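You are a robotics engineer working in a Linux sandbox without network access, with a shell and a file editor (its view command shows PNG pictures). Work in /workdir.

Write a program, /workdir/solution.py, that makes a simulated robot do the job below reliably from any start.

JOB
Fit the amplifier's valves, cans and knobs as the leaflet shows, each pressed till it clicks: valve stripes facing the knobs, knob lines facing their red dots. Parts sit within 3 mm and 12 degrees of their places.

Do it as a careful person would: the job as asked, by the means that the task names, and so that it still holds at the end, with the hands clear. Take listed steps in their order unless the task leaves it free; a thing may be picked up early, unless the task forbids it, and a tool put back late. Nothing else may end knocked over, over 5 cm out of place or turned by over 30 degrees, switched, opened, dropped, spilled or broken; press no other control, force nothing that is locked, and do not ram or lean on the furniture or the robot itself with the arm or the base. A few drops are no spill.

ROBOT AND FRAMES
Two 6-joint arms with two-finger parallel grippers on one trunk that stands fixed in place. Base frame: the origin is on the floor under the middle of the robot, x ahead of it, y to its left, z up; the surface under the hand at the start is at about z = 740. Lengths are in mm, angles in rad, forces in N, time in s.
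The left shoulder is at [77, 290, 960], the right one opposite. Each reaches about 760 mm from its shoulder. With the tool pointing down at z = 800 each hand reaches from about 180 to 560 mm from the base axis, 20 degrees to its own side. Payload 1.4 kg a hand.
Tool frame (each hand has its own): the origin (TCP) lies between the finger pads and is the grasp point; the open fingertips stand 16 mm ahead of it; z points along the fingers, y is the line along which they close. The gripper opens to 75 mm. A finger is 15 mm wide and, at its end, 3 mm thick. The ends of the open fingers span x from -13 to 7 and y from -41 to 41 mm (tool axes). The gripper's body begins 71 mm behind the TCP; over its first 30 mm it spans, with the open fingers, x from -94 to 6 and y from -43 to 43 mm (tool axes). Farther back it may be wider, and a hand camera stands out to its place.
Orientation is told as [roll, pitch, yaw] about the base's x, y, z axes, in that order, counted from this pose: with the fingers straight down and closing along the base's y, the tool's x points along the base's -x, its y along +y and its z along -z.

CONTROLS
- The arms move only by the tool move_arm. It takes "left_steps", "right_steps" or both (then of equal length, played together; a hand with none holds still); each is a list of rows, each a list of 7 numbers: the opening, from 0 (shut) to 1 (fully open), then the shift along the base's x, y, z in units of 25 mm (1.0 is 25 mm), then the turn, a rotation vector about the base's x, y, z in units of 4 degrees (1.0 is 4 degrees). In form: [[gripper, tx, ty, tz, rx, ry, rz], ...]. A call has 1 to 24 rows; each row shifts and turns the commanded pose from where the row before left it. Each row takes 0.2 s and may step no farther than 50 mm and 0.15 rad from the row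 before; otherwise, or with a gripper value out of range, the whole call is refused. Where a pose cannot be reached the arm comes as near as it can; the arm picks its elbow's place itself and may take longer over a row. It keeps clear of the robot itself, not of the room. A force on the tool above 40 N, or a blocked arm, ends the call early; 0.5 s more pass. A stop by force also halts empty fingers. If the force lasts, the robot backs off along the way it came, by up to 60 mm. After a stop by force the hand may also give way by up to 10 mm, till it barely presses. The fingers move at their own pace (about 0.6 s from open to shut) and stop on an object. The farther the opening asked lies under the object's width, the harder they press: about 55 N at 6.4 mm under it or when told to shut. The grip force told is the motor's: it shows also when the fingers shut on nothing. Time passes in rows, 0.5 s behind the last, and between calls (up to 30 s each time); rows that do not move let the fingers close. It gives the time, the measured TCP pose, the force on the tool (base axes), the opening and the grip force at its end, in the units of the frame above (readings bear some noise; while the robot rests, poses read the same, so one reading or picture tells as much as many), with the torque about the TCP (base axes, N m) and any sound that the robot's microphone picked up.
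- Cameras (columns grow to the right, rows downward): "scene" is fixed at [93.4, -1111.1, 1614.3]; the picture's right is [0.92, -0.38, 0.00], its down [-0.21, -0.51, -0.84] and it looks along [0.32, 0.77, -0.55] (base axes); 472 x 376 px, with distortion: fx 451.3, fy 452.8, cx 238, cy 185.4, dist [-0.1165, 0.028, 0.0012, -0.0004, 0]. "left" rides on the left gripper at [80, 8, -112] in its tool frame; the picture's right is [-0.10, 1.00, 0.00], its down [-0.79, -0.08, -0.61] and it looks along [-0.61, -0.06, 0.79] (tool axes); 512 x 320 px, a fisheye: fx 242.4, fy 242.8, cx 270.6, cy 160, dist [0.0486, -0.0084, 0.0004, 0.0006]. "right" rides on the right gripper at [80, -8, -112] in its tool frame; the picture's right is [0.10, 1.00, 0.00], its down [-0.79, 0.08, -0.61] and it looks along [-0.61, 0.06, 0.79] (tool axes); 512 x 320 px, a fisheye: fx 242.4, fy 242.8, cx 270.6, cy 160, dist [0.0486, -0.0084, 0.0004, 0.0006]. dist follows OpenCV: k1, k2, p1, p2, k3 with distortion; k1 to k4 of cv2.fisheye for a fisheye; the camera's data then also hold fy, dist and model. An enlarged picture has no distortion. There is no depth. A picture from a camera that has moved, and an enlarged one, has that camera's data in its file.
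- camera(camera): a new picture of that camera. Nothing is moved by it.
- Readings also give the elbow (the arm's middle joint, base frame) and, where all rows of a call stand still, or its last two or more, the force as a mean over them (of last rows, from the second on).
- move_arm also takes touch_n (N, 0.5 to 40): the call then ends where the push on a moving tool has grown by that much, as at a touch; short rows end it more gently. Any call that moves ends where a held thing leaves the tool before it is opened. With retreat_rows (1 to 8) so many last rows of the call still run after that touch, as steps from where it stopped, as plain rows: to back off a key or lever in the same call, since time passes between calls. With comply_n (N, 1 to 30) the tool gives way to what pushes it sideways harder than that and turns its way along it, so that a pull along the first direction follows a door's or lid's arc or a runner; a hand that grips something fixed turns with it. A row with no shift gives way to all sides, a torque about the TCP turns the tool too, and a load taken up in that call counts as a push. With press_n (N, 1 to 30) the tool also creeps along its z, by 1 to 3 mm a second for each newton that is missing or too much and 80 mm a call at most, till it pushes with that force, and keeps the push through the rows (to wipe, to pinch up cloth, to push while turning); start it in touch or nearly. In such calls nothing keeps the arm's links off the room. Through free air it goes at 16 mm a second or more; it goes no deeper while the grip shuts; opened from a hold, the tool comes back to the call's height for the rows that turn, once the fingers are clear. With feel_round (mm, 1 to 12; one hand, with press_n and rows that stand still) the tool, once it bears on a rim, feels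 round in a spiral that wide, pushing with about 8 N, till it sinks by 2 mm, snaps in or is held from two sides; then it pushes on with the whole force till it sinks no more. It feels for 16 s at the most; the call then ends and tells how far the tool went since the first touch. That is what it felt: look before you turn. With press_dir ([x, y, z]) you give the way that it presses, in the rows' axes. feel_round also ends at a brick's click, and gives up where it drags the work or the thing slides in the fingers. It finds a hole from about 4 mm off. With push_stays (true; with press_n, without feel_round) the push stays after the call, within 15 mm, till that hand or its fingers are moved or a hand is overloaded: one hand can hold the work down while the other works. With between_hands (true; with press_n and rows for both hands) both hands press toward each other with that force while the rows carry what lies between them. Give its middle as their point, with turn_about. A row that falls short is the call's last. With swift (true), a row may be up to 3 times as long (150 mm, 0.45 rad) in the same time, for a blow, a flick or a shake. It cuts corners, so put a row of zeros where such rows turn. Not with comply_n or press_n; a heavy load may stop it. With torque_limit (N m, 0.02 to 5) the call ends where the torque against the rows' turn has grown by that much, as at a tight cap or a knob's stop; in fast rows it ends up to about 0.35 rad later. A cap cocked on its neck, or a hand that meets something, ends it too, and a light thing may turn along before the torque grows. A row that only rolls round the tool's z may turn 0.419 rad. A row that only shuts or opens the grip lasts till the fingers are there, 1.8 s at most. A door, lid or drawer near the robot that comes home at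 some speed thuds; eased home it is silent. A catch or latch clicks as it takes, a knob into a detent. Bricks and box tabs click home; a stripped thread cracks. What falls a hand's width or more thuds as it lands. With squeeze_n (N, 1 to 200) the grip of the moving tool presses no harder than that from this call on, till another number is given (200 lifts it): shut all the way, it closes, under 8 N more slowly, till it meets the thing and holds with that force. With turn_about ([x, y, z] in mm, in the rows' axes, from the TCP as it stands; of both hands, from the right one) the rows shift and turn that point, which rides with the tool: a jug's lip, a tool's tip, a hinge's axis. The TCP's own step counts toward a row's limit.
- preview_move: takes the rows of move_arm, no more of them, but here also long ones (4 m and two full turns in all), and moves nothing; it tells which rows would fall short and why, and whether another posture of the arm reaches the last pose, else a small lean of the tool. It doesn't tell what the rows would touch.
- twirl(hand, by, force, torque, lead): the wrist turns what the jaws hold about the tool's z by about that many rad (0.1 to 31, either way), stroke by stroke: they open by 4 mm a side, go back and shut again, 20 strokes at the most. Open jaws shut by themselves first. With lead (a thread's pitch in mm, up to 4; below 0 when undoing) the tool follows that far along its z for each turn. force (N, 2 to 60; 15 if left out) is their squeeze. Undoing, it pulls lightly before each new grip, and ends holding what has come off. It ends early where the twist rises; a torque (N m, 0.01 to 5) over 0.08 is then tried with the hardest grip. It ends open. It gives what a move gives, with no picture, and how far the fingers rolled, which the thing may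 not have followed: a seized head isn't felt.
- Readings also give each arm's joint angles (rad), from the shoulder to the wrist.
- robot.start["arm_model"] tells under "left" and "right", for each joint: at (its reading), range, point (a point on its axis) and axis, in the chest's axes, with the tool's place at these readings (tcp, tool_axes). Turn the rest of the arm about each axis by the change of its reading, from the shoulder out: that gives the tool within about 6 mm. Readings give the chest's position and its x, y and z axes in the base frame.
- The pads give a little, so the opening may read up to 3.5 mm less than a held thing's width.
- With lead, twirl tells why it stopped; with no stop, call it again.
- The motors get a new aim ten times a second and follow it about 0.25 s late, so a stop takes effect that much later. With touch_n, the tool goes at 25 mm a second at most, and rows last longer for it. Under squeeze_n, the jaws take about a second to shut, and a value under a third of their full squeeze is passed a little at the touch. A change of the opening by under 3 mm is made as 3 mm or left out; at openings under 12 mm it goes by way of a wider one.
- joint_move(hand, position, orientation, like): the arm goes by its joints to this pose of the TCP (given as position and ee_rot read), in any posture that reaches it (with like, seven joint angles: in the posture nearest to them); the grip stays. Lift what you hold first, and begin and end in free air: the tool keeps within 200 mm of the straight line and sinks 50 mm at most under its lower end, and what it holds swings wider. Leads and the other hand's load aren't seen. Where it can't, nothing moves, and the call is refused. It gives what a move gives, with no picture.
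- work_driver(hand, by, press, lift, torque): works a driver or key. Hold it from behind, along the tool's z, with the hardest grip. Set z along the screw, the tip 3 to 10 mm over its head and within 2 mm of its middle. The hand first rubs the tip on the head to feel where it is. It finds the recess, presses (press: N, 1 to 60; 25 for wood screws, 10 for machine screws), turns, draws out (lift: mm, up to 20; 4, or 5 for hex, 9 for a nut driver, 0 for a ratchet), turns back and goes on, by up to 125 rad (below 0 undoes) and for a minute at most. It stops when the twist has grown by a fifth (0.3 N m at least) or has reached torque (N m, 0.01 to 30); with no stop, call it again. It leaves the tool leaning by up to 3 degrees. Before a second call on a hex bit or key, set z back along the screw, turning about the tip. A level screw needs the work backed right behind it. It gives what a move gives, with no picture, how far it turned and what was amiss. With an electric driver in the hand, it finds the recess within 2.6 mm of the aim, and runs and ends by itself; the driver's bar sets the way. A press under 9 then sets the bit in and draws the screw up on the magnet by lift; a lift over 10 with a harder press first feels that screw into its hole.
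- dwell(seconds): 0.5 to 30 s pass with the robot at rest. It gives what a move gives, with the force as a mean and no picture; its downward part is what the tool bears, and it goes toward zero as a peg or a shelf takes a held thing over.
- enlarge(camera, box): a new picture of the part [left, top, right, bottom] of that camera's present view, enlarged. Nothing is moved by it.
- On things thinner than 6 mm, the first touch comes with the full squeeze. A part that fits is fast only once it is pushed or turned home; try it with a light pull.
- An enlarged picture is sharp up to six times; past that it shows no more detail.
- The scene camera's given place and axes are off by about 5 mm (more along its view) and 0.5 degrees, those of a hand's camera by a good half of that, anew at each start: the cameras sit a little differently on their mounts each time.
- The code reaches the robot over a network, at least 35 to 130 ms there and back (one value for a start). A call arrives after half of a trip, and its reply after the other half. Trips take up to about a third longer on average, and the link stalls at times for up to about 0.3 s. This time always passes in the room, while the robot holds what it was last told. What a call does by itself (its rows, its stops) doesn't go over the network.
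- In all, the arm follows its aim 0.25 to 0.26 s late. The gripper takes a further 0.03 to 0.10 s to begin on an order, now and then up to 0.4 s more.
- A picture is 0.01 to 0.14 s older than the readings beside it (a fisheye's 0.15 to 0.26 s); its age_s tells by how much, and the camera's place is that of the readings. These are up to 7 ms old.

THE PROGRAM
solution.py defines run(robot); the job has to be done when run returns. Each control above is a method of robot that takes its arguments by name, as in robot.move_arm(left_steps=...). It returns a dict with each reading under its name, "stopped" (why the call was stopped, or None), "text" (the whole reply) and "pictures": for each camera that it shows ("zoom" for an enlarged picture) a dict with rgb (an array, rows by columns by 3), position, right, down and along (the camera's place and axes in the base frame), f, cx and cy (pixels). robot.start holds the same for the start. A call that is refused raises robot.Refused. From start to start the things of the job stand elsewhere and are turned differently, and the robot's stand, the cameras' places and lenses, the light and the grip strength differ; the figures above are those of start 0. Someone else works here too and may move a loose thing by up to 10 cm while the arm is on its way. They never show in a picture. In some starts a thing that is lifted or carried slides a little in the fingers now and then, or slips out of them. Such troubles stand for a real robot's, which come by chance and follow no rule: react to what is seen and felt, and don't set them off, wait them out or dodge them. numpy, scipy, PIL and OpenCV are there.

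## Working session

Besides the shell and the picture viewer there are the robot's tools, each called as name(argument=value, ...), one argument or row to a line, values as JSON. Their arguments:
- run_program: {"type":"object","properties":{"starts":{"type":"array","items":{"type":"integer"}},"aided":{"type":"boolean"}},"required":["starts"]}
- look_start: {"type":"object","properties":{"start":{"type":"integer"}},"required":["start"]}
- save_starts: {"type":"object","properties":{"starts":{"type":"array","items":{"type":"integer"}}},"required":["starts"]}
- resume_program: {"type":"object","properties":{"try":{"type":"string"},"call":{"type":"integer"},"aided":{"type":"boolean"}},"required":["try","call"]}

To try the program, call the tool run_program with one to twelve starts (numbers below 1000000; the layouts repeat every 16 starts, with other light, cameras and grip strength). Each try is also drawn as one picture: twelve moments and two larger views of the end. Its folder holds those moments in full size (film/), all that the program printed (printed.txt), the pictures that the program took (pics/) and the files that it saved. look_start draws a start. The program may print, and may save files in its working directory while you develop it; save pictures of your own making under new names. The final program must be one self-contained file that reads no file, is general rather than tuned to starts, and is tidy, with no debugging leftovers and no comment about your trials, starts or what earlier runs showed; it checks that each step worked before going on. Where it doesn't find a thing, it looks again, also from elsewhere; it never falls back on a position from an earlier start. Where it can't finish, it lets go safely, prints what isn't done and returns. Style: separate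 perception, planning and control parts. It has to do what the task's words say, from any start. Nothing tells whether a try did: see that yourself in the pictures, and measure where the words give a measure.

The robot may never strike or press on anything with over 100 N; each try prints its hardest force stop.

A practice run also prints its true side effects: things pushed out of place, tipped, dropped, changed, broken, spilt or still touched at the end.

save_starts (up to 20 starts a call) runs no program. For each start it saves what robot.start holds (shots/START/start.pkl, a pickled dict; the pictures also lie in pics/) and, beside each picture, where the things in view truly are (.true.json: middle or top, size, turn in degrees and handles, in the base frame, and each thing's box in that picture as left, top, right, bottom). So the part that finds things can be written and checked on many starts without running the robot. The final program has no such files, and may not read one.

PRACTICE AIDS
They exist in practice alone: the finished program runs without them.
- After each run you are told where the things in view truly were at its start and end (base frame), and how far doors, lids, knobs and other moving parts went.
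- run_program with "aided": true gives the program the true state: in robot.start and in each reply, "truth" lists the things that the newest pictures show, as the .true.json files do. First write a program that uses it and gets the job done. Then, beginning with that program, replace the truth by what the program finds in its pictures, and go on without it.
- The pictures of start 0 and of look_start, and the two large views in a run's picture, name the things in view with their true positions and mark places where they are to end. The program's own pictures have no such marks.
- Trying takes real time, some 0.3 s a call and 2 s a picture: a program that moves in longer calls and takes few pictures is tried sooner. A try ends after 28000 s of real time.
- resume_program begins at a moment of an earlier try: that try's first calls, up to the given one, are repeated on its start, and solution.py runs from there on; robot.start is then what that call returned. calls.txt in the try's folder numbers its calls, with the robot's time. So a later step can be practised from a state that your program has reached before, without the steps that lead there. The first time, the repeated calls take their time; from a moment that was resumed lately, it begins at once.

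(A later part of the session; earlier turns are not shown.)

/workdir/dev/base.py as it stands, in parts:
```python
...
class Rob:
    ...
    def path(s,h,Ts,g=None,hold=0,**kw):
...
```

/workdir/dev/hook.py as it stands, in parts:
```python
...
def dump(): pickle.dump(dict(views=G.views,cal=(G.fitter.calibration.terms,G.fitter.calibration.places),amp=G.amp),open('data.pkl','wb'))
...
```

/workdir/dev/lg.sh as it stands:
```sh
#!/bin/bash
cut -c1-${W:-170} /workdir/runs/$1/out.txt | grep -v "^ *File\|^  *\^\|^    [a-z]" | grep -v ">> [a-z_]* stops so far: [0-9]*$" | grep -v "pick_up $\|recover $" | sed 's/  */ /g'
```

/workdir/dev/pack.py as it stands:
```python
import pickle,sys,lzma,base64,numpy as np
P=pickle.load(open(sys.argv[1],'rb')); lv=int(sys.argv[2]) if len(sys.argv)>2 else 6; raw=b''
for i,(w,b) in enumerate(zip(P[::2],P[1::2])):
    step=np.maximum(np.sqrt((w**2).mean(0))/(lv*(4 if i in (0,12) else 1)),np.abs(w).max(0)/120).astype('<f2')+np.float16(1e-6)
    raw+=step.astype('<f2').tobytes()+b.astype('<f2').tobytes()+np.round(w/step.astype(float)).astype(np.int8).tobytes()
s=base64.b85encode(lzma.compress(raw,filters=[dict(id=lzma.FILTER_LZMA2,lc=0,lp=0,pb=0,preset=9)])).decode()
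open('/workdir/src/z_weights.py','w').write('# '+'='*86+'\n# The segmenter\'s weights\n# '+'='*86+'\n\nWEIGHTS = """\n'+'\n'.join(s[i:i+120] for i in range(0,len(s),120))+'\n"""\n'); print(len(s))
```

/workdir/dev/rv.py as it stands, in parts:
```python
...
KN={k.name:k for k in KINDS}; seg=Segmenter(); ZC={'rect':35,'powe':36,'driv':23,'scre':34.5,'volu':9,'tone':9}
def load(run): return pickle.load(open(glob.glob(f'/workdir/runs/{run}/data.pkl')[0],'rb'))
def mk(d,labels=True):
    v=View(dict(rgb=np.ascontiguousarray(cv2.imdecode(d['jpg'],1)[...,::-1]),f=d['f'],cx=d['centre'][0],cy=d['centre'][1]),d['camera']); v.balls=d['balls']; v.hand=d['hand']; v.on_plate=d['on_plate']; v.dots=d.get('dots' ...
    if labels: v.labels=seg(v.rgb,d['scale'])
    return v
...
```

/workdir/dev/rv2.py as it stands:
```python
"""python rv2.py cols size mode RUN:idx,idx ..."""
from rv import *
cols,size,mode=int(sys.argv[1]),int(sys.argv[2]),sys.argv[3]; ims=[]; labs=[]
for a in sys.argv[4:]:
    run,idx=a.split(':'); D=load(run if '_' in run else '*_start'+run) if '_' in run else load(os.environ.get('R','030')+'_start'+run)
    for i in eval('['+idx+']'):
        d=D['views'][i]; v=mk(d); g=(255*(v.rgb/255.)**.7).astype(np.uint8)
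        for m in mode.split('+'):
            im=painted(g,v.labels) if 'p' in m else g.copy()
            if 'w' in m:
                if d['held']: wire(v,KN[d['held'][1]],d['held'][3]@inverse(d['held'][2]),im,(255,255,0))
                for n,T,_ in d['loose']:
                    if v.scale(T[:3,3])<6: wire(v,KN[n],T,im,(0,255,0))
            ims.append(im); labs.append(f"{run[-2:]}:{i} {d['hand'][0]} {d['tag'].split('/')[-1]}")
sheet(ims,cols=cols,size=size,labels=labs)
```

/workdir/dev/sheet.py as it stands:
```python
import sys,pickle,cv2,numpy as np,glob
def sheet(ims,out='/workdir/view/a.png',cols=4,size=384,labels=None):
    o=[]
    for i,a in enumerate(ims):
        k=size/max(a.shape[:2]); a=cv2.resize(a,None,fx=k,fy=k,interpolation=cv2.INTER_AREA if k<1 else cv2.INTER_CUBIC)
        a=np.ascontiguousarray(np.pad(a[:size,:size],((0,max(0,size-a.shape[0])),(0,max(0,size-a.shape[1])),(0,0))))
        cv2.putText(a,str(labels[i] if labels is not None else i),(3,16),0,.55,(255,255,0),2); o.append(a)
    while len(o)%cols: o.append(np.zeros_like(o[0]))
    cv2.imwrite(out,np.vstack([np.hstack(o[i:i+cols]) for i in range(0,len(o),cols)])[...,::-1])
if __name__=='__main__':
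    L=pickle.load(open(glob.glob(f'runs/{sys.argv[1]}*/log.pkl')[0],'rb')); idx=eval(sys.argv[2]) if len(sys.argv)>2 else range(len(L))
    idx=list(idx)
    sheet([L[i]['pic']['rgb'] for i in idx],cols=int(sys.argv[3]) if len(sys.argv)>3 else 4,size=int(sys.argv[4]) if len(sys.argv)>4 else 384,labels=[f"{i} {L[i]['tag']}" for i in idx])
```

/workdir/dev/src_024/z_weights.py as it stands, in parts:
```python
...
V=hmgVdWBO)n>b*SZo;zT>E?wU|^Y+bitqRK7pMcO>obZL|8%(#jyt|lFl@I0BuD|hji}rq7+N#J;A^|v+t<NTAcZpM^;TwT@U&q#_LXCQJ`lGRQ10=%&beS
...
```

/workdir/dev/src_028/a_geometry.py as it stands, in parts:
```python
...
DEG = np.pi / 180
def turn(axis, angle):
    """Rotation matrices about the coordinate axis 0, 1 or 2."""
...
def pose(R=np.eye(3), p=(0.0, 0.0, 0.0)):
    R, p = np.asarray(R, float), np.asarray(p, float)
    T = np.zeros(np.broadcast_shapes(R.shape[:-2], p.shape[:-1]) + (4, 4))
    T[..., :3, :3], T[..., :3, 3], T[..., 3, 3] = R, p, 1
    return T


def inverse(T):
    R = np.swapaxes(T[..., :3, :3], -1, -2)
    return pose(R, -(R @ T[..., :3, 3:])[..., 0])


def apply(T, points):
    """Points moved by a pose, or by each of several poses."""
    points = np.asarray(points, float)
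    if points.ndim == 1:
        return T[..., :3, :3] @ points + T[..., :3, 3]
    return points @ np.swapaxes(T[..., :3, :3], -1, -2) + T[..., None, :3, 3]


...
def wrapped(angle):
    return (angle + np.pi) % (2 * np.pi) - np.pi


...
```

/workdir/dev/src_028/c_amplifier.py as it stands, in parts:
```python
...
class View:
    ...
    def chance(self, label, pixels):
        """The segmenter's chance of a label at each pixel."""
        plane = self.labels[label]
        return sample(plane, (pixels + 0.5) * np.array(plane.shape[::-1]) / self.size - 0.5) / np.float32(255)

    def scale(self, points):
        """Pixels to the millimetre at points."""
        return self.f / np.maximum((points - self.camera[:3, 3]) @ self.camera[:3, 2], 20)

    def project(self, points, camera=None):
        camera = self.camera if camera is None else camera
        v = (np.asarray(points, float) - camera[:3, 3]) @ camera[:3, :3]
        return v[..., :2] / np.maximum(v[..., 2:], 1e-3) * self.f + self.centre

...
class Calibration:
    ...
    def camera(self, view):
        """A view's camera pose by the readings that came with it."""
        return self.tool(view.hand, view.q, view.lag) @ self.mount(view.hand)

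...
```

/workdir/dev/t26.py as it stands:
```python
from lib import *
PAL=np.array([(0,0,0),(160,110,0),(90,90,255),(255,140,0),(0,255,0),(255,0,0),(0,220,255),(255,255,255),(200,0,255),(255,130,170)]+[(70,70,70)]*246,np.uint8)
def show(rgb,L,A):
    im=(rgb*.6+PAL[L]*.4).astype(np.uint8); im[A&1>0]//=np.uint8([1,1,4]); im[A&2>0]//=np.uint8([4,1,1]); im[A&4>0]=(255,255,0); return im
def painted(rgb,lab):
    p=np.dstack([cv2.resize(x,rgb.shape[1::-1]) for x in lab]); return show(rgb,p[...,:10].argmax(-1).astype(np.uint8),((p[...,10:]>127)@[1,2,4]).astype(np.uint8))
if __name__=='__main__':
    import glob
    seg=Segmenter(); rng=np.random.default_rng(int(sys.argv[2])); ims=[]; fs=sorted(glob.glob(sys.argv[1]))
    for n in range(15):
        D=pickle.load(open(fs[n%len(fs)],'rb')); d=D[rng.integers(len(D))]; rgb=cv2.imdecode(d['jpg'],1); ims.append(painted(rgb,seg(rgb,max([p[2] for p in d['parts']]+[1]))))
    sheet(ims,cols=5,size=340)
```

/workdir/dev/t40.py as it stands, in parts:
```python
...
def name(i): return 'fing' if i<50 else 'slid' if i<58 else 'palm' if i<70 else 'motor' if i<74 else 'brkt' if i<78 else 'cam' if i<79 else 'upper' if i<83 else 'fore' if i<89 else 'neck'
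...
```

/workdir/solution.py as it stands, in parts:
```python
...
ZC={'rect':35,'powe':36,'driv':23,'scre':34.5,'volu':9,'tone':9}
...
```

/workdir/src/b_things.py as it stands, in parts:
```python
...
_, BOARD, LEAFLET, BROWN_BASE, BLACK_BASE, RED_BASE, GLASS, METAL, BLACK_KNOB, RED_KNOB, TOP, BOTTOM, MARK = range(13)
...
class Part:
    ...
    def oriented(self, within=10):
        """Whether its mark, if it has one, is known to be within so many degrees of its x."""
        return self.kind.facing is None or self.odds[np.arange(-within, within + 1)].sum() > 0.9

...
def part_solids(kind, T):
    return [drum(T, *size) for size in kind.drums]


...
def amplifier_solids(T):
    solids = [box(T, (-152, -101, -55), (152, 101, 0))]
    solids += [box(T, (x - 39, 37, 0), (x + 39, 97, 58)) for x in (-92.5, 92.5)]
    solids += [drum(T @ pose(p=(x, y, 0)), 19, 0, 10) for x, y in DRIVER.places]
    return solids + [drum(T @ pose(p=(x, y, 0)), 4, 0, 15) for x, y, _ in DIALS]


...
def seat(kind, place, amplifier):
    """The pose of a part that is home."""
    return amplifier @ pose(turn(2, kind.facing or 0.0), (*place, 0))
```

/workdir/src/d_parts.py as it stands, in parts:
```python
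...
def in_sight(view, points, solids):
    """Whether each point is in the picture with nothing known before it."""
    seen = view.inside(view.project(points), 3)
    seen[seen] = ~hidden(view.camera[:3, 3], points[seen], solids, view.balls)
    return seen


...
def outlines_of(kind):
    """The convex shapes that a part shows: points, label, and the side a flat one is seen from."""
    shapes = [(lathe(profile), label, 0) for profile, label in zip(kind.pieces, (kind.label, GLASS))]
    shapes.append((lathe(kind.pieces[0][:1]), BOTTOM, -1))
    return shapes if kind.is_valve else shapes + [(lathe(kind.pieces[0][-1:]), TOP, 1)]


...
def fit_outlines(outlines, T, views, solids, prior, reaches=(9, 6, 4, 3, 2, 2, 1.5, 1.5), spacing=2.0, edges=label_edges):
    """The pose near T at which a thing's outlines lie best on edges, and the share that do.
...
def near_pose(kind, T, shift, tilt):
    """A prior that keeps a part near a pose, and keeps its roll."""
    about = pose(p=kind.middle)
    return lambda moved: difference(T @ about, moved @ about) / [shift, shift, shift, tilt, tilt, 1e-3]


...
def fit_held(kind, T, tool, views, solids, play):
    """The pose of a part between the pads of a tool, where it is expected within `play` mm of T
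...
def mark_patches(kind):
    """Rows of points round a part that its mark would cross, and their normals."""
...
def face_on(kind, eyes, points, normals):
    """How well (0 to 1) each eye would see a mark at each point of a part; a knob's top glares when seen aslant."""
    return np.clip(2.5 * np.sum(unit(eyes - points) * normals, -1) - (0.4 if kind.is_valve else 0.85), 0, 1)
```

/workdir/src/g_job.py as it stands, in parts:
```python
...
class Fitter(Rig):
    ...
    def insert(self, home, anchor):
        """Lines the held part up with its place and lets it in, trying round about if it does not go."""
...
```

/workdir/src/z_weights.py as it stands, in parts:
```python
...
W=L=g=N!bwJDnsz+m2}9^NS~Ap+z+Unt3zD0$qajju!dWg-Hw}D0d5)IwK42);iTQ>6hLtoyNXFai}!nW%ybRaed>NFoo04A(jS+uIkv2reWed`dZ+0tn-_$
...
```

```bash
cd /workdir; cat dev/hook.py dev/compare.py dev/fake.py; cat dev/t55.py; cat dev/label031.log
```

```text
import pickle, time, traceback, os
cv2.setNumThreads(1)
np.set_printoptions(precision=1,suppress=True,linewidth=200)
ZC={'rect':35,'powe':36,'driv':23,'scre':34.5,'volu':9,'tone':9}
class Cap(BaseException): pass
class G: cap=2300; f=None; views=[]; truth=None; amp=None; fitter=None; depth=0; calls=0; t0=0
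def P(*a): print(f"{G.fitter.arms.reply['time'] if G.fitter else 0:6.0f} #{G.calls:<4d}"+' '*G.depth,*a,file=G.f,flush=True)
def note(tr):
    if tr:
        G.truth=tr
        for t in tr:
            if t['name']=='valve amplifier': G.amp=pose(turn(2,t['yaw']*DEG),(*t['centre'][:2],795))
def terr(part,frame=None):
    if not G.truth or G.amp is None or not G.fitter.calibration.places: return ''
    W=G.fitter.calibration.amplifier@inverse(G.amp); c=apply(part.pose,(0,0,ZC[part.kind.name[:4]])); ts=[t for t in G.truth if t['name']==part.kind.name]
    if not ts: return 'unseen'
    t=min(ts,key=lambda t:np.linalg.norm(apply(W,np.array(t['centre'],float))-c)); tilt=np.degrees(np.arccos(np.clip(part.pose[2,2],-1,1))); s=f"err{c-apply(W,np.array(t['centre'],float))} tilt {tilt:.0f}/{t['tilt']:.0f}"
    if t['tilt']<12 and part.kind.facing: s+=f" roll {wrapped(np.arctan2(part.pose[1,0],part.pose[0,0])-np.arctan2(W[1,0],W[0,0])-part.kind.facing-t['yaw']*DEG)/DEG:.0f}"
    return s
class Bot:
    def __init__(s,r): s.r=r; s.start=r.start; s.Refused=r.Refused; note(r.start.get('truth'))
    def __getattr__(s,n):
        def call(**k):
            if G.fitter and G.fitter.arms.reply['time']>G.cap: raise Cap()
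            try: r=getattr(s.r,n)(**k)
            except s.Refused as e: P('REFUSED',n,e); raise
            G.calls+=1
            if n=='enlarge': G.truth=None; note(r.get('truth'))
            else:
                ex=[l for l in r['text'].split('\n') if not l.startswith(('left_','right_','chest','time','stops so far'))and 'joints allow' not in l and l.strip()]
                if ex: P('>>',n,' | '.join(ex)[:300])
            return r
        return call
def spy(cls,name,before=None,after=None):
    old=getattr(cls,name)
    def new(s,*a,**k):
        if before: P(name,before(s,*a,**k))
        G.depth+=1
        try: r=old(s,*a,**k)
        except Trouble as e: G.depth-=1; P(name,'TROUBLE',e); raise
        G.depth-=1
        if after:
            x=after(s,r,*a,**k)
            if x is not None: P(name+':',x)
        return r
    setattr(cls,name,new)
def fspy(name,after):
    old=globals()[name]
    def new(*a,**k):
        r=old(*a,**k); x=after(r,*a,**k)
        if x is not None: P(name+':',x)
        return r
    globals()[name]=new
def saveview(s,v,hand,target,radius,search=False):
    o=OTHER[hand]; fr=traceback.extract_stack(); tag='/'.join(f.name for f in fr if f.name in ('find_amplifier','scan','examine','sight_in','inspect','hand_over','fit','align','approach','review'))
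    G.views.append(dict(jpg=cv2.imencode('.jpg',v.rgb[...,::-1],[cv2.IMWRITE_JPEG_QUALITY,95,cv2.IMWRITE_JPEG_SAMPLING_FACTOR,cv2.IMWRITE_JPEG_SAMPLING_FACTOR_444])[1],tag=tag,f=v.f,centre=v.centre,hand=hand,q=v.q,lag=v.lag,width=v.width,other=(s.arms.joints(o),s.arms.width(o)),truth=G.truth,
      camera=v.camera,on_plate=v.dots>0,dots=v.dots,balls=v.balls,scale=v.scale(target),amp=s.calibration.amplifier if s.calibration.places else None,call=G.calls,held=s.holder and (s.holder,s.part.kind.name,s.grasp.copy(),s.arms.tool(s.holder),id(s.part),s.part.oriented()),fitted=[(k.name,p) for k,p in s.scene.fitted],loose=[(p.kind.name,p.pose.copy(),p.oriented()) for p in s.scene.loose],boards=list(s.scene.boards),leaflet=s.scene.leaflet)); v.index=len(G.views)-1
def dump(): pickle.dump(dict(views=G.views,cal=(G.fitter.calibration.terms,G.fitter.calibration.places),amp=G.amp),open('data.pkl','wb'))
D6=np.array([1,1,1,57.3,57.3,57.3])
spy(Rig,'look',None,saveview)
_look=Arms.look
def look(s,*a): G.lastcall=G.calls; return _look(s,*a)
Arms.look=look
spy(Rig,'survey',lambda s:'',lambda s,r:f"views {len(G.views)} boards {[b[:2,3] for b in s.scene.boards]} leaf {None if s.scene.leaflet is None else (s.scene.leaflet[:2,3],round(np.arctan2(s.scene.leaflet[1,0],s.scene.leaflet[0,0])/DEG))} "+' '.join(f"{p.kind.name[:2]}{p.middle.round().astype(int)}" for p in s.scene.loose))
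spy(Fitter,'examine',lambda s,p,h:f"{p.kind.name} {h} {p.middle}",lambda s,r,p,h:f"v{[v.index for v in r[1]]} {r[0].middle} {terr(r[0])} oriented {r[0].oriented()} n={len(s.scene.loose)}")
fspy('plan_pick',lambda r,room,part,*a:None if r.hand is None or G.depth<2 else f"{r.hand} cost {r.cost:.1f} open {r.opening} way {len(r.way)} z {r.way[-1][:3,2]*10}")
spy(Fitter,'sight_in',None,lambda s,r,h,p,v,way:f"v{len(G.views)-1} shift {r[0,:3,3]-way[0,:3,3]} {terr(p)}")
spy(Fitter,'grip',None,lambda s,r,h,*a:f"width {s.arms.width(h)} miss {s.arms.miss(h,s.shunned[-1])}")
fspy('fit_held',lambda r,kind,T,tool,views,sol,play:f"v{[(v.index,v.hand[0]+str(v.dots)) for v in views]} play {play} d{difference(T@pose(p=kind.middle),r[0]@pose(p=kind.middle))[:5]*D6[:5]} score {r[1]:.2f} sight {r[2]:.2f} {terr(Part(kind,r[0]))}")
spy(Fitter,'inspect',None,lambda s,r:f"oriented {s.part.oriented(16)} {s.part.odds[np.arange(-16,17)].sum():.2f}")
fspy('plan_meeting',lambda r,*a:f"{r.cost:.1f}")
spy(Fitter,'hand_over',lambda s,m:s.holder,lambda s,r,m:f"width {s.arms.width(s.holder)}")
spy(Fitter,'fit',lambda s,place,home:f"{s.part.kind.name} {s.holder} z {(home@s.grasp)[:3,2]*10} cost {fit_costs(s.rooms_alone()[s.holder],s.part.kind,home,s.grasp[None])[0]:.1f}",lambda s,r,*a:dump())
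_slide=Arms.slide
def slide(s,hand,T,*a):
    _slide(s,hand,T,*a); F=G.fitter; fr=traceback.extract_stack()[-2]
    if fr.name=='let_in':
        tip=apply(inverse(F.grasp),-F.part.kind.rim/2*UP); G.steps.append(f"({(T@inverse(F.grasp))[2,3]-795:.0f}: z{F.height():.1f} {-s.miss(hand,T,tip)[:2]})")
Arms.slide=slide; G.steps=[]
def steps(): s=' '.join(G.steps); G.steps=[]; return s
spy(Fitter,'let_in',None,lambda s,r,home:f"{r} {steps()}")
spy(Arms,'push',None,lambda s,r,h,f:f"{f:.0f}N z {G.fitter.height() if G.fitter.holder else s.tool(h)[2,3]-795:.1f} xy {s.tool(h)[:2,3]}")
spy(Fitter,'press_on_top',lambda s,p,pl:p.kind.name); fspy('plan_top_press',lambda r,*a:f"{r.hand} {r.cost:.1f} z {r.way[1][:3,2]*10} at {r.way[1][:3,3]}")
spy(Rig,'review',lambda s:''); spy(Fitter,'approach',None,lambda s,r,home:f'anchor {r and (r.index,r.dots)}'); spy(Fitter,'pick_up',lambda *a:''); spy(Fitter,'put_down',lambda *a:''); spy(Fitter,'recover',lambda *a:''); spy(Fitter,'choose'); spy(Fitter,'bring_home')
_init=Fitter.__init__
def init(s,robot): _init(s,robot); G.fitter=s
Fitter.__init__=init
_run=run
def run(robot):
    G.f=open('out.txt','w'); G.t0=time.process_time()
    try: _run(Bot(robot))
    except Cap: print('CAP',len(G.fitter.scene.fitted))
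    except Exception: P(traceback.format_exc()); print('CRASH',traceback.format_exc().splitlines()[-1])
    P('cpu',round(time.process_time()-G.t0),'views',len(G.views)); dump()

AMPS=pickle.load(open('/workdir/dev/amps.pkl','rb'))
def true_frame():
    A=min(AMPS.values(),key=lambda A:np.linalg.norm(A[:3]-G.amp[:3])); return G.fitter.calibration.amplifier@inverse(A if np.linalg.norm(A-G.amp)<3 else G.amp)
def true_of(kind,T):
    W=true_frame(); c=apply(T,(0,0,ZC[kind.name[:4]])); ts=[t for t in G.truth or [] if t['name']==kind.name]
    if not ts: return None
    t=min(ts,key=lambda t:np.linalg.norm(apply(W,np.array(t['centre'],float))-c)); return apply(W,np.array(t['centre'],float)),t['tilt']*DEG,t['yaw']*DEG+np.arctan2(W[1,0],W[0,0])
def oracle_fit(kind,T,tool,views,solids,play):
    tr=true_of(kind,T); zc=(0,0,ZC[kind.name[:4]])
    if tr is None or np.linalg.norm(tr[0]-apply(T,zc))>45: return T,0.,1.
    c,tilt,yaw=tr; T0=T; s=1. if any(v.dots for v in views) and len(views)>1 else 2.
    def prior(M,k=1):
        p=inverse(tool)@M; return np.r_[(apply(M,zc)-c)/s*k,(np.arccos(np.clip(M[2,2],-1,1))-tilt)/.015*k if tilt>.03 else 0,M[:2,2]/.015*k*(tilt<=.03),near_pose(kind,T0,3,.08)(M),apply(p,kind.middle)[1]/1.5,p[1,2]/.04]
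    T=nudged(T,least_squares(lambda x:prior(nudged(T0,x)),np.zeros(6),x_scale=[1,1,1,.02,.02,.02]).x); T1=T
    T,share,_,per=fit_part(kind,T,views,solids,lambda M:prior(M,2),(1.4,1,.7,.5,.4,.4))
    for v in views: G.views[v.index]['oracle']=T
    return T,share,1.
_real=fit_held
def fit_held(kind,T,tool,views,solids,play):
    r=_real(kind,T,tool,views,solids,play); o=oracle_fit(kind,r[0] if r[1]>.5 else T,tool,views,solids,play)
    if o[1]: d=(r[0]-o[0])[:3]; P('  vs edges: foot',d@(0,0,-7*kind.is_valve,1),'axis',d[:,2]/DEG,f'{o[1]:.2f}')
    return r
_read_mark=read_mark
def read_mark(part,views,solids):
    _read_mark(part,views,solids); tr=true_of(part.kind,part.pose)
    if part.kind.facing and tr and tr[1]<.3 and np.linalg.norm(tr[0]-part.middle)<16:
        d=wrapped(tr[2]+part.kind.facing-np.arctan2(part.pose[1,0],part.pose[0,0]))
        if abs(d)>6*DEG and part.oriented(16): P('mark was off',round(d/DEG),part.kind.name)
LAY=pickle.load(open('/workdir/dev/layouts.pkl','rb')); KN={k.name:k for k in KINDS}
_map=Scene.map
def smap(s,views):
    _map(s,views)
    if not s.fitted and G.amp is not None:
        L=min(LAY.values(),key=lambda L:np.linalg.norm(L['amp']-G.amp)); W=true_frame()
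        P('leaf err',None if s.leaflet is None else difference(W@L['leaf'],s.leaflet)[[0,1,5]]*[1,1,57],'boards',[float(min(np.linalg.norm((W@b)[:3,3]-x[:3,3]) for b in L['boards']).round(1)) for x in s.boards])
        ps=[Part(KN[n],W@T) for n,T,*_ in L['parts']]
        for p in ps:
            if not any(q.kind is p.kind and np.linalg.norm(q.middle-p.middle)<15 for q in s.loose): P('MISSED',p.kind.name,p.middle)
        for p in s.loose:
            if not any(q.kind is p.kind and np.linalg.norm(q.middle-p.middle)<15 for q in ps): P('FALSE',p.kind.name,p.middle)
Scene.map=smap
from rv import *
class FakeArms:
    def __init__(s,d,cal): s.q={d['hand']:d['q'],OTHER[d['hand']]:d['other'][0]}; s.w={d['hand']:d['width'],OTHER[d['hand']]:d['other'][1]}; s.cal=cal
    def joints(s,h): return s.q[h]
    def width(s,h): return s.w[h]
    def tool(s,h): return s.cal.tool(h,s.q[h])
    def travel(s,h,path): s.q[h]=path[-1]
    follow=travel
def rig(D,i):
    d=D['views'][i]; F=Fitter.__new__(Fitter); S=F.scene=Scene(); cal=F.calibration=S.calibration; cal.terms,cal.places=D['cal']
    S.boards,S.leaflet=d['boards'],d['leaflet']; S.loose=[Part(KN[n],T) for n,T,_ in d['loose']]; S.fitted=[(KN[k],p) for k,p in d['fitted']]
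    F.arms=FakeArms(d,cal); F.rng=np.random.default_rng(0); F.holder=F.part=F.grasp=None; F.shunned=[]; F.doubted=[]; F.top_presses=[]
    if d['held']: F.hold(d['held'][0],Part(KN[d['held'][1]],np.eye(4)),d['held'][2]); F.held()
    return F
"""hover benchmark: python t55.py make RUNGLOB | python t55.py"""
from rv import *
AMPS=pickle.load(open('/workdir/dev/amps.pkl','rb'))
def cases(pat):
    out=[]
    for p in sorted(glob.glob(f'/workdir/runs/{pat}/data.pkl')):
        D=pickle.load(open(p,'rb')); V=D['views']; cal=Calibration(); cal.terms,cal.places=D['cal']; n={}; A=min(AMPS.values(),key=lambda A:np.linalg.norm(A-D['amp']))
        for i,d in enumerate(V):
            if d['tag'].endswith('align') and d['hand']==d['held'][0]:
                key=(d['held'][1],len(d['fitted'])); n[key]=n.get(key,0)+1
                if n[key]>3: continue
                vs=[mk(d)]; tr=list(d['truth'] or [])
                if i+1<len(V) and V[i+1]['tag'].endswith('align') and V[i+1]['hand']!=d['hand']:
                    vs.append(mk(V[i+1])); a=next(e for e in V[i::-1] if e['tag'].endswith('approach')); vs[1].anchor=mk(a,False); vs[1].anchor.slack=.2 if a['dots']>=12 else .5; tr+=V[i+1]['truth'] or []
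                for v in vs: v.slack=.2 if v.dots>=12 else .5
                S=Scene.__new__(Scene); S.calibration=cal; amp=vs[-1].d['amp']
                if len(vs)>1: S.fix_like(vs[1],vs[1].anchor); vs[1].anchor=None
                for v in vs: v.slack=v.slack if v.dots else 1.5; v.jpg=v.d['jpg']; v.sc=v.d['scale']; v.rgb=None; v.d=None
                sol=amplifier_solids(amp)+[s for k,pl in d['fitted'] for s in part_solids(KN[k],seat(KN[k],pl,amp))]
                T=d['held'][3]@inverse(d['held'][2]); W=amp@inverse(A); ts=[(apply(W,np.array(t['centre'],float)),t['tilt']) for t in tr if t['name']==d['held'][1]]
                if not ts: continue
                t=min(ts,key=lambda t:np.linalg.norm(t[0]-T[:3,3]))
                if np.linalg.norm(t[0]-apply(T,(0,0,ZC[d['held'][1][:4]])))>14 or t[1]>20: continue
                out.append(dict(src=(p.split('/')[-2].split('start')[1],i),kind=d['held'][1],tool=d['held'][3],T=T,views=vs,sol=sol,truth=t,amp=amp,first=n[key]==1))
    return out
def evaluate(C,fit,verbose=False):
    E={}
    for c in C:
        kind=KN[c['kind']]; T,score,sight=fit(kind,c['T'],c['tool'],c['views'],c['sol'],3 if c['first'] else 1.5); c['fit']=T; f=apply(T,(0,0,ZC[kind.name[:4]]))-c['truth'][0]; tilt=np.arccos(min(T[2,2],1))/DEG
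        E.setdefault(c['kind'][:4],[]).append((np.hypot(*f[:2]),abs(f[2]),abs(tilt-c['truth'][1]),score,*f))
        if verbose and (np.hypot(*f[:2])>1.3 or abs(tilt-c['truth'][1])>1.6): print(c['src'],c['kind'],f.round(1),round(tilt,1),c['truth'][1],round(score,2),[v.dots for v in c['views']],round(np.arccos(abs(np.prod([unit(v.camera[:3,3]-T[:3,3]) for v in c['views']],0).sum()))/DEG))
    for k,e in E.items(): e=np.array(e); print(f"  {k} n{len(e)} xy {np.percentile(e[:,0],[50,75,90]).round(2)} z {np.percentile(e[:,1],[50,90]).round(1)} {np.median(e[:,4:],0).round(1)} tilt {np.percentile(e[:,2],[50,90]).round(1)} score {np.percentile(e[:,3],[5,50]).round(2)}")
def get():
    C=pickle.load(open('/tmp/hover.pkl','rb'))
    for c in C:
        for v in c['views']: v.rgb=np.ascontiguousarray(cv2.imdecode(v.jpg,1)[...,::-1])
    return C
if __name__=='__main__':
    if len(sys.argv)>2: pickle.dump(cases(sys.argv[2]),open('/tmp/hover.pkl','wb'))
    C=get(); evaluate(C,fit_held,'-v' in sys.argv)
/workdir/runs/031_start77/data.pkl 174 inst 22 blank 0 
/workdir/runs/031_start76/data.pkl 180 inst 22 blank 0 
```

```bash
cd /workdir; cat dev/rv.py dev/ed.py; sed -n 1,16p src/0_head.py; grep -n "class View" -A62 src/c_amplifier.py src/a_geometry.py | cut -d- -f3- | head -90
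```

```text
"""python dev/rv.py RUN "idx" [cols size mode]"""
import os; os.environ['OMP_NUM_THREADS']=os.environ['OPENBLAS_NUM_THREADS']='1'
from lib import *
from t26 import painted
import glob
KN={k.name:k for k in KINDS}; seg=Segmenter(); ZC={'rect':35,'powe':36,'driv':23,'scre':34.5,'volu':9,'tone':9}
def load(run): return pickle.load(open(glob.glob(f'/workdir/runs/{run}/data.pkl')[0],'rb'))
def mk(d,labels=True):
    v=View(dict(rgb=np.ascontiguousarray(cv2.imdecode(d['jpg'],1)[...,::-1]),f=d['f'],cx=d['centre'][0],cy=d['centre'][1]),d['camera']); v.balls=d['balls']; v.hand=d['hand']; v.on_plate=d['on_plate']; v.dots=d.get('dots',12*v.on_plate); v.q,v.lag=d['q'],d['lag']; v.d=d
    if labels: v.labels=seg(v.rgb,d['scale'])
    return v
def wire(v,kind,T,im,col):
    for cloud,label,side in outlines_of(kind):
        if side==0 or label==TOP:
            P,N=hull_points(v,T,cloud,2.5 if side==0 else 1.5)
            for p in v.project(apply(T,P)): cv2.circle(im,tuple(int(a*16) for a in np.clip(p,-999,999)),16,col,-1,cv2.LINE_AA,4)
if __name__=='__main__':
    D=load(sys.argv[1]); idx=list(eval(sys.argv[2])); mode=sys.argv[5] if len(sys.argv)>5 else 'p'; ims=[]
    for i in idx:
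        d=D['views'][i]; v=mk(d); g=(255*(v.rgb/255.)**.7).astype(np.uint8); im=painted(g,v.labels) if 'p' in mode else g
        if 'w' in mode:
            if d['held']: wire(v,KN[d['held'][1]],d['held'][3]@inverse(d['held'][2]),im,(255,255,0))
            for n,T,_ in d['loose']:
                if v.scale(T[:3,3])<6: wire(v,KN[n],T,im,(0,255,0))
        ims.append(im)
    sheet(ims,cols=int(sys.argv[3]) if len(sys.argv)>3 else 4,size=int(sys.argv[4]) if len(sys.argv)>4 else 384,labels=[f"{i} {D['views'][i]['hand'][0]} {D['views'][i]['tag'].split('/')[-1]}" for i in idx])
def _p(f): return f if '/' in f else '/workdir/src/'+f+'.py'
def sub(f,a,b,n=1):
    f=_p(f); s=open(f).read(); assert s.count(a)>=1,(f,a); assert n!=1 or s.count(a)==1,('many',f,a); open(f,'w').write(s.replace(a,b))
def between(f,a,b,new):
    f=_p(f); s=open(f).read(); i=s.index(a); j=s.index(b,i+1) if b else len(s); open(f,'w').write(s[:i]+new+s[j:])
"""Fits the valves, screening cans and knobs of a valve amplifier with two arms."""

import base64
import functools
import io
import itertools
import lzma
from dataclasses import dataclass, field

import cv2
import numpy as np
from scipy import ndimage
from scipy.optimize import least_squares
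from scipy.spatial.transform import Rotation


src/c_amplifier.py:5:class View:
    """A pinhole picture and the camera's pose."""

    def __init__(self, picture, camera):
        self.rgb = picture["rgb"]
        self.f = picture["f"]
        self.centre = np.array([picture["cx"], picture["cy"]], float)
        self.camera = camera
        self.size = np.array(self.rgb.shape[1::-1])
        self.slack = 0.8    # how far (mm) things may show from where this pose puts them
        self.balls = None   # centres and radii of balls that cover the robot
        self.dots = 0       # how many of the plate's dots have placed it
        self.labels = None  # the segmenter's chances, one plane for each label

    def move_to(self, camera):
        """Takes a better pose for the camera; the robot stays where it shows."""
        self.balls = apply(camera @ inverse(self.camera), self.balls[0]), self.balls[1]
        self.camera = camera

    def chance(self, label, pixels):
        """The segmenter's chance of a label at each pixel."""
        plane = self.labels[label]
        return sample(plane, (pixels + 0.5) * np.array(plane.shape[::-1]) / self.size - 0.5) / np.float32(255)

    def scale(self, points):
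        """Pixels to the millimetre at points."""
        return self.f / np.maximum((points - self.camera[:3, 3]) @ self.camera[:3, 2], 20)

    def project(self, points, camera=None):
        camera = self.camera if camera is None else camera
        v = (np.asarray(points, float) - camera[:3, 3]) @ camera[:3, :3]
        return v[..., :2] / np.maximum(v[..., 2:], 1e-3) * self.f + self.centre

    def inside(self, pixels, border=1):
        return np.all((pixels >= border) & (pixels <= self.size - 1 - border), -1)

    def rays(self, pixels):
        v = (np.asarray(pixels, float) - self.centre) / self.f
        return unit(np.concatenate([v, np.ones_like(v[..., :1])], -1) @ self.camera[:3, :3].T)

    def at_height(self, pixels, z):
        rays = self.rays(pixels)
        return self.camera[:3, 3] + rays * (z - self.camera[2, 3]) / rays[..., 2:]


def sample(image, pixels, mode=cv2.INTER_LINEAR):
    """The image's values at an array of pixel positions."""
    flat = np.clip(pixels, -1e4, 1e4).reshape(-1, 2).astype(np.float32)
    spare = 256 - len(flat) % 256
    grid = np.pad(flat, ((0, spare), (0, 0))).reshape(-1, 256, 2)
    values = cv2.remap(image, grid, None, mode, borderMode=cv2.BORDER_REPLICATE)
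    return values.reshape((-1,) + image.shape[2:])[:len(flat)].reshape(pixels.shape[:-1] + image.shape[2:])


def plane_grid(xs, ys, z=0.0):
    x, y = np.meshgrid(xs, ys)
    return np.stack([x, y, np.full(x.shape, float(z))], -1)


def parabola_peak(before, at, after):
    return (before - after) / np.minimum(2 * (before - 2 * at + after), -1e-9)
```

```bash
cd /workdir/dev; python pack.py net6.pkl 8; cat > t67.py <<'EOF'
"""mark benchmark: python t67.py make RUNGLOB | python t67.py"""
from rv import *
import copy
def cases(pat):
    out=[]
    for p in sorted(glob.glob(f'/workdir/runs/{pat}/data.pkl')):
        D=pickle.load(open(p,'rb')); V=D['views']; i=0; runs=[]
        for i,d in enumerate(V):
            if not d['held'] or KN[d['held'][1]].facing is None: continue
            key=(d['held'][0],d['held'][4])
            if not runs or runs[-1][0]!=key or runs[-1][1][-1]!=i-1: runs.append((key,[]))
            runs[-1][1].append(i)
        for key,idx in runs:
            al=[i for i in idx if V[i]['tag'].endswith('align') and V[i]['hand']==key[0]]
            if not al: continue
            j=al[min(1,len(al)-1)]; d=V[j]; kind=KN[d['held'][1]]; T=d['held'][3]@inverse(d['held'][2]); W=d['amp']@inverse(D['amp'])
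            ts=[t for t in (d['truth'] or [])+(V[min(j+1,len(V)-1)]['truth'] or []) if t['name']==kind.name and np.linalg.norm(apply(W,np.array(t['centre'],float))-apply(T,(0,0,ZC[kind.name[:4]])))<12 and t['tilt']<15]
            if not ts: continue
            yaw=ts[0]['yaw']*DEG+np.arctan2(W[1,0],W[0,0])+kind.facing; Tt=T@pose(turn(2,yaw-np.arctan2(T[1,0],T[0,0]))); grasp=inverse(Tt)@d['held'][3]
            for i in idx:
                e=V[i]; tag=e['tag'].split('/')[-1]
                if tag not in('inspect','align') or e['hand']!=key[0] or (tag=='align' and i not in al[:2]): continue
                vs=[mk(e)]
                if i+1 in idx and V[i+1]['tag']==e['tag'] and V[i+1]['hand']!=key[0]: vs.append(mk(V[i+1]))
                for v in vs: v.slack=.2 if v.dots>=12 else .5 if v.dots else 1.5 if tag=='align' else .8 if v.hand==key[0] else 2.; v.jpg=v.d['jpg']; v.rgb=None; v.d=None
                amp=e['amp']; sol=amplifier_solids(amp)+[s for k,pl in e['fitted'] for s in part_solids(KN[k],seat(KN[k],pl,amp))]
                out.append(dict(src=(p.split('/')[-2].split('start')[1],i),tag=tag,kind=kind.name,tool=e['held'][3],T=e['held'][3]@inverse(grasp),views=vs,sol=sol))
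    return out
def get():
    C=pickle.load(open('/tmp/marks.pkl','rb'))
    for c in C:
        for v in c['views']: v.rgb=np.ascontiguousarray(cv2.imdecode(v.jpg,1)[...,::-1])
    return C
def evaluate(C,read,verbose=False):
    E={}
    for c in C:
        kind=KN[c['kind']]; part=Part(kind,c['fit']); read(part,c['views'],c['sol']); r=(inverse(c['fit'])@part.pose); e=np.arctan2(r[1,0],r[0,0])/DEG
        ok=part.oriented(16); E.setdefault(('valve' if kind.is_valve else 'knob',c['tag'],len(c['views'])),[]).append(abs(e) if ok else np.nan)
        if verbose and ok and abs(e)>6: print(c['src'],c['kind'],c['tag'],len(c['views']),round(e),part.oriented(6))
    for k,e in sorted(E.items()): e=np.array(e); g=e[~np.isnan(e)]; print(k,len(e),'read',len(g),np.percentile(g,[50,75,90,100]).round(1) if len(g) else '')
if __name__=='__main__':
    if len(sys.argv)>2:
        C=cases(sys.argv[2]); pickle.dump(C,open('/tmp/marks.pkl','wb')); C=get()
        for c in C: c['fit']=fit_held(KN[c['kind']],c['T'],c['tool'],c['views'],c['sol'],2)[0]
        for c in C:
            for v in c['views']: v.rgb=None
        pickle.dump(C,open('/tmp/marks.pkl','wb'))
    evaluate(get(),read_mark,True)
EOF
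time python t67.py make "03[01]_*"; cat label031.log
```

```text
162335
('65', 232) tone knob align 2 -6 True
('74', 149) tone knob align 2 -8 True
('74', 151) tone knob align 2 -8 True
('75', 178) volume knob align 2 -6 True
('76', 187) tone knob align 2 8 True
('knob', 'align', 2) 90 read 66 [1. 3. 5. 8.]
('knob', 'inspect', 1) 45 read 24 [1.5 2.3 3.  6. ]
('valve', 'align', 2) 232 read 193 [1. 1. 2. 5.]
('valve', 'inspect', 1) 132 read 67 [1. 1. 2. 2.]
('valve', 'inspect', 2) 7 read 7 [1.  2.  3.4 4. ]
/workdir/runs/031_start77/data.pkl 174 inst 22 blank 0 
/workdir/runs/031_start76/data.pkl 180 inst 22 blank 0 
/workdir/runs/031_start78/data.pkl 211 inst 28 blank 2 
/workdir/runs/031_start79/data.pkl 213 inst 22 blank 0 
/workdir/runs/031_start80/data.pkl 191 inst 25 blank 0 
/workdir/runs/031_start82/data.pkl 186 inst 21 blank 0 
/workdir/runs/031_start83/data.pkl 191 inst 27 blank 0 
/workdir/runs/031_start85/data.pkl 169 inst 22 blank 0 
real	2m46.554s
user	1m35.106s
sys	0m4.514s
```

```bash
cd /workdir/dev; cat > t68.py <<'EOF'
from t67 import *
import lib
def make(mode):
  def as_seen(part,view,solids):
    kind=part.kind; exact=copy.copy(view); exact.slack=.01
    if mode==0: return part.pose
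    ol=outlines_of(kind)
    if mode in(2,4): ol=ol[:1] if kind.is_valve else ol[-1:]
    T=fit_outlines(ol,part.pose,[exact],solids,near_pose(kind,part.pose,1.5,.005),(3,2,1.5,1.5),1.5)[0]
    if mode>=3: T=fit_outlines(ol,T,[exact],solids,near_pose(kind,T,1,.005),(1.4,1,.7,.5),1.5,edges=functools.partial(picture_edges,kind))[0]
    return T
  def read(part,views,solids):
    if part.kind.facing is None: return
    total, watched = np.zeros(360), np.zeros(360)
    for view in views:
        points, normals = mark_patches(part.kind); T=as_seen(part,view,solids)
        points, normals = apply(T, points), normals @ T[:3, :3].T
        pixels = view.project(points)
        weight = face_on(part.kind, view.camera[:3, 3], points, normals) * in_sight(view, points, solids)
        weight *= np.maximum(view.chance(part.kind.label, pixels), view.chance(MARK, pixels))
        weight *= min(view.scale(part.middle) / 1.6, 1)**2
        total, watched = total + np.mean(weight * view.chance(MARK, pixels), 0), watched + weight.mean(0)
    profile = total / (watched + 0.15)
    peak = np.argmax(ndimage.gaussian_filter1d(profile, 4, mode="wrap"))
    if profile[peak] > 0.4:
        around = peak + np.arange(-20, 21)
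        angle = np.average(around, weights=profile[around % 360]**2)
        whole = watched[around[8:-8] % 360].min() > 0.12
        odds = np.exp(-0.5 * (wrapped((np.arange(360) - angle) * DEG) / DEG / (2 if whole else 5.5))**2)
        odds *= 1 if whole else part.odds + 1e-4
    else:
        odds = (part.odds + 1e-5) * np.exp(-4 * ndimage.uniform_filter1d(np.minimum(watched - 4 * total, 1.5), 12, mode="wrap"))
    peak = np.argmax(ndimage.gaussian_filter1d(odds, 3, mode="wrap"))
    part.pose, part.odds = part.pose @ pose(turn(2, peak * DEG)), np.roll(odds / odds.sum(), -peak)
  return read
if __name__=='__main__':
  C=get()
  for m in (1,2,3,4): print('mode',m); evaluate(C,make(m),True)
EOF
time python t68.py; R=030 python rv2.py 4 300 n+pw 74:149,150 65:232,233
```

```text
mode 1
('76', 187) tone knob align 2 7 True
('89', 159) tone knob inspect 1 7 True
('knob', 'align', 2) 90 read 66 [1.  3.  3.5 7. ]
('knob', 'inspect', 1) 45 read 24 [2. 3. 4. 7.]
('valve', 'align', 2) 232 read 193 [1.  2.  2.8 6. ]
('valve', 'inspect', 1) 132 read 67 [1. 2. 2. 3.]
('valve', 'inspect', 2) 7 read 7 [3. 5. 6. 6.]
mode 2
('64', 75) power valve align 2 -7 True
('64', 77) power valve align 2 -7 True
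('65', 241) tone knob align 2 7 True
('67', 177) power valve inspect 2 8 True
('70', 56) power valve align 2 7 True
('70', 58) power valve align 2 7 True
('73', 58) power valve align 2 8 True
('77', 161) tone knob align 2 -10 True
('77', 163) tone knob align 2 -7 True
('79', 195) tone knob align 2 9 True
('83', 68) power valve align 2 7 True
('83', 70) power valve align 2 7 True
('86', 46) power valve align 2 6 True
('89', 159) tone knob inspect 1 8 True
('89', 162) tone knob align 2 7 True
('89', 164) tone knob align 2 8 True
('knob', 'align', 2) 90 read 66 [ 2.  4.  6. 10.]
('knob', 'inspect', 1) 45 read 24 [2. 3. 5. 8.]
('valve', 'align', 2) 232 read 193 [1. 2. 3. 8.]
('valve', 'inspect', 1) 132 read 67 [1. 2. 3. 5.]
('valve', 'inspect', 2) 7 read 7 [3.  5.  6.8 8. ]
mode 3
('74', 149) tone knob align 2 -7 True
('76', 187) tone knob align 2 7 True
('knob', 'align', 2) 90 read 66 [1. 4. 4. 7.]
('knob', 'inspect', 1) 45 read 24 [2. 3. 4. 5.]
('valve', 'align', 2) 232 read 193 [1. 1. 2. 5.]
('valve', 'inspect', 1) 132 read 67 [1. 1. 2. 2.]
('valve', 'inspect', 2) 7 read 7 [2. 4. 5. 5.]
mode 4
('74', 149) tone knob align 2 -8 True
('77', 161) tone knob align 2 -7 True
('86', 170) tone knob align 2 -6 True
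('knob', 'align', 2) 90 read 66 [1.  3.  4.5 8. ]
('knob', 'inspect', 1) 45 read 24 [1.  2.3 3.  4. ]
('valve', 'align', 2) 232 read 193 [1. 1. 2. 5.]
('valve', 'inspect', 1) 132 read 66 [1. 1. 2. 3.]
('valve', 'inspect', 2) 7 read 7 [2.  3.5 4.4 5. ]
real	2m48.510s
user	1m34.468s
sys	0m35.732s
```

```bash
cd /workdir/dev; sed -i 's/if mode==0: return part.pose/if view.slack<1: return part.pose/; s/for m in (1,2,3,4)/for m in (1,3)/' t68.py; python t68.py; tail -n 4 label031.log; python - <<'EOF'
from t67 import *
C=get()
for c in C:
    if c['src'] in(('74',149),('65',232),('75',178),('76',187)): print(c['src'],[(v.slack,v.dots) for v in c['views']])
EOF
```

```text
mode 1
('65', 232) tone knob align 2 -6 True
('74', 149) tone knob align 2 -8 True
('74', 151) tone knob align 2 -8 True
('75', 178) volume knob align 2 -6 True
('76', 187) tone knob align 2 8 True
('knob', 'align', 2) 90 read 66 [1. 3. 5. 8.]
('knob', 'inspect', 1) 45 read 24 [1.5 2.3 3.  6. ]
('valve', 'align', 2) 232 read 193 [1. 1. 2. 5.]
('valve', 'inspect', 1) 132 read 67 [1. 1. 2. 2.]
('valve', 'inspect', 2) 7 read 7 [1.  2.  3.4 4. ]
mode 3
('65', 232) tone knob align 2 -6 True
('74', 149) tone knob align 2 -8 True
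('74', 151) tone knob align 2 -8 True
('75', 178) volume knob align 2 -6 True
('76', 187) tone knob align 2 8 True
('knob', 'align', 2) 90 read 66 [1. 3. 5. 8.]
('knob', 'inspect', 1) 45 read 24 [1.5 2.3 3.  6. ]
('valve', 'align', 2) 232 read 193 [1. 1. 2. 5.]
('valve', 'inspect', 1) 132 read 67 [1. 1. 2. 2.]
('valve', 'inspect', 2) 7 read 7 [1.  2.  3.4 4. ]
/workdir/runs/031_start87/data.pkl 172 inst 21 blank 0 
/workdir/runs/031_start86/data.pkl 176 inst 23 blank 1 
/workdir/runs/031_start91/data.pkl 140 inst 21 blank 0 
/workdir/runs/031_start89/data.pkl 169 inst 21 blank 0 
('65', 232) [(0.5, 11), (0.5, 6)]
('74', 149) [(0.5, 6), (0.5, 7)]
('75', 178) [(0.5, 11), (0.2, 12)]
('76', 187) [(0.5, 8), (0.5, 6)]
```

View /workdir/view/a.png

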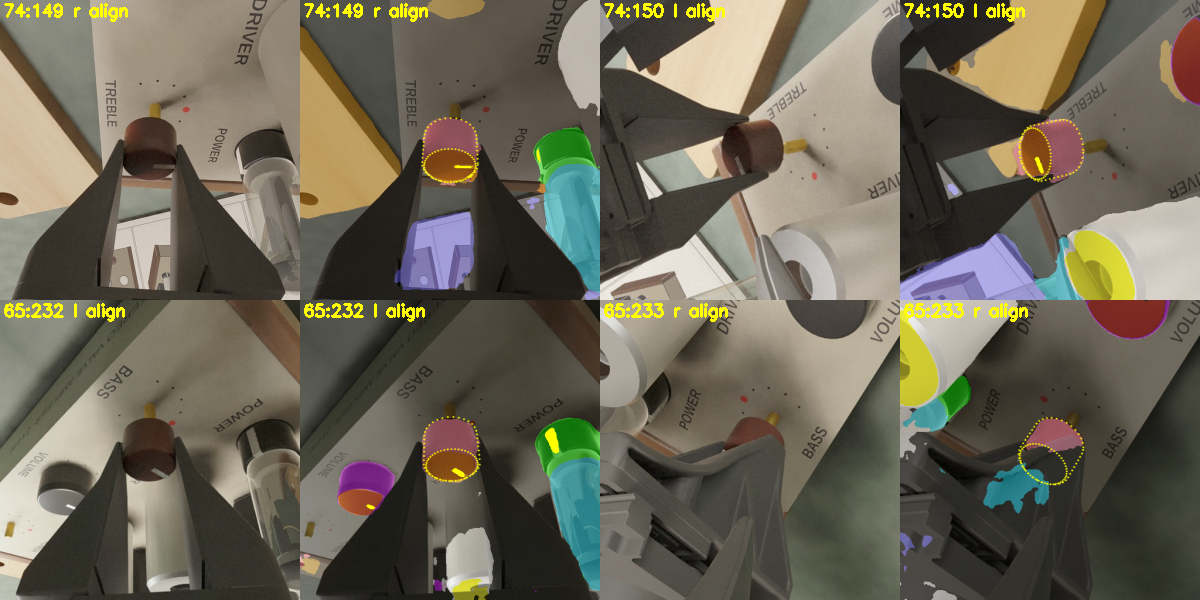

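```bash
cd /workdir/dev; (nohup nice -n 15 python net.py net7.pkl 14000 0.008 net6.pkl > net7.log 2>&1 &) ; grep -n "oriented\|may_have_rolled\|at_height" ../src/*.py; W=190 ./lg.sh 031_start87 | grep -v "vs edges" | grep -n -B14 -A6 "mark was off" | head -70
```

```text
../src/b_things.py:90:    def oriented(self, within=10):
../src/b_things.py:94:    def may_have_rolled(self, degrees):
../src/c_amplifier.py:45:    def at_height(self, pixels, z):
../src/d_scene.py:88:                part.may_have_rolled(180)
../src/e_planning.py:410:    return expected + 1.0 * on_base * (part.kind.is_valve and not part.oriented(20))
../src/g_job.py:252:        part.may_have_rolled(10 if part.lying else 2)
../src/g_job.py:302:            part.may_have_rolled(180)
../src/g_job.py:313:            if seen and self.part.oriented(16):
../src/g_job.py:341:            direct = costs.min() if self.part.oriented(16) else np.inf
../src/g_job.py:383:        part.may_have_rolled(2)
32- 428 #176 sight_in: v57 shift [-0.1 0.2 0.1] err[-3.5 1.2 0.1] tilt 91/90
33- 437 #181 grip: width 28.6 miss [-0.2 -0.6 0.5]
34- 439 #183 fit_held: v[(58, 'l0')] play 1 d[-0.1 0. -0.1 -0.1 -0.1] score 0.92 sight 1.00 err[-2.6 1.8 -0.6] tilt 90/90
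35- 455 #190 fit_held: v[(59, 'l13'), (60, 'r0')] play 2 d[-1.5 0.2 0.4 0.1 -1.4] score 0.91 sight 2.00 err[-0.2 -0.8 0.2] tilt 50/50
36- 455 #190 inspect: oriented True 1.00
37- 455 #190 plan_meeting: 4.7
38- 455 #190 hand_over left
39- 469 #197 fit_held: v[(61, 'l16'), (62, 'r0'), (63, 'r0')] play 3 d[ 0.2 -1.1 -0.4 0.4 0.9] score 0.89 sight 2.68 err[-0.9 0.1 -0.4] tilt 83/83
40- 486 #207 hand_over: width 28.4
41- 486 #208 fit_held: v[(64, 'r0')] play 1 d[ 0.3 0. -0.1 0.2 -0.3] score 0.84 sight 1.00 err[-0.9 0.3 -1.3] tilt 83/83
42- 486 #208 inspect: oriented True 1.00
43- 486 #208 fit power valve right z [ -0. 0. -10.] cost 1.0
44- 504 #215 approach: anchor (66, 15)
45- 504 #217 fit_held: v[(67, 'r30'), (68, 'l18')] play 3 d[-0.2 -0.6 0.6 -0. -0.4] score 0.93 sight 1.88 err[-0.6 -1. 0.8] tilt 1/1 roll -9
46: 504 #217 mark was off 10 power valve
47- 509 #222 fit_held: v[(69, 'r28'), (70, 'l19')] play 1.5 d[ 0.2 0.2 -0.4 0.1 -0.1] score 0.94 sight 1.80 err[-0.5 -0.8 0.8] tilt 0/0 roll -9
48: 509 #222 mark was off 10 power valve
49- 518 #227 let_in: True (18: z15.0 [-1. -1.7]) (16: z15.3 [-1.2 -0.8]) (16: z15.3 [-1.6 -0.5]) (7: z7.7 [-1.5 0.4]) (0: z1.7 [-1. 0.8])
50- 521 #228 push: 25N z 1.5 xy [326. 101.5]
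51- 521 #229 >> move_arm heard: snap
52- 524 #229 push: 30N z 0.6 xy [328.4 99.6]
53- 527 #231 examine power valve right [ 675.1 -217.4 751.6]
54- 545 #239 examine: v[71, 72, 73] [ 673.5 -218.8 754.6] err[ 4.7 1.4 -0.4] tilt 90/90 oriented True n=7
```

```bash
cd /workdir/dev; cat > /tmp/t.py <<'EOF'
import sys; sys.path.insert(0,'/workdir/dev')
from t68 import *
D=load('031_start87'); V=D['views']; d=V[59]; kind=KN[d['held'][1]]; vs=[mk(V[59]),mk(V[60])]; vs[0].slack=.2; vs[1].slack=2.
T=V[61]['held'][3]@inverse(V[61]['held'][2]); T=d['held'][3]@inverse(V[61]['held'][2])
T=fit_held(kind,T,d['held'][3],vs,[],2)[0]
for rd in (read_mark,make(1),make(3)):
    p=Part(kind,T); rd(p,vs,[]); r=inverse(T)@p.pose; print(np.arctan2(r[1,0],r[0,0])/DEG,p.oriented(5))
EOF
python /tmp/t.py;  R=031 python rv2.py 4 300 n+pw 87:59,60
```

```text
-1.00000000000007 True
10.999999999999952 True
10.999999999999952 True
```

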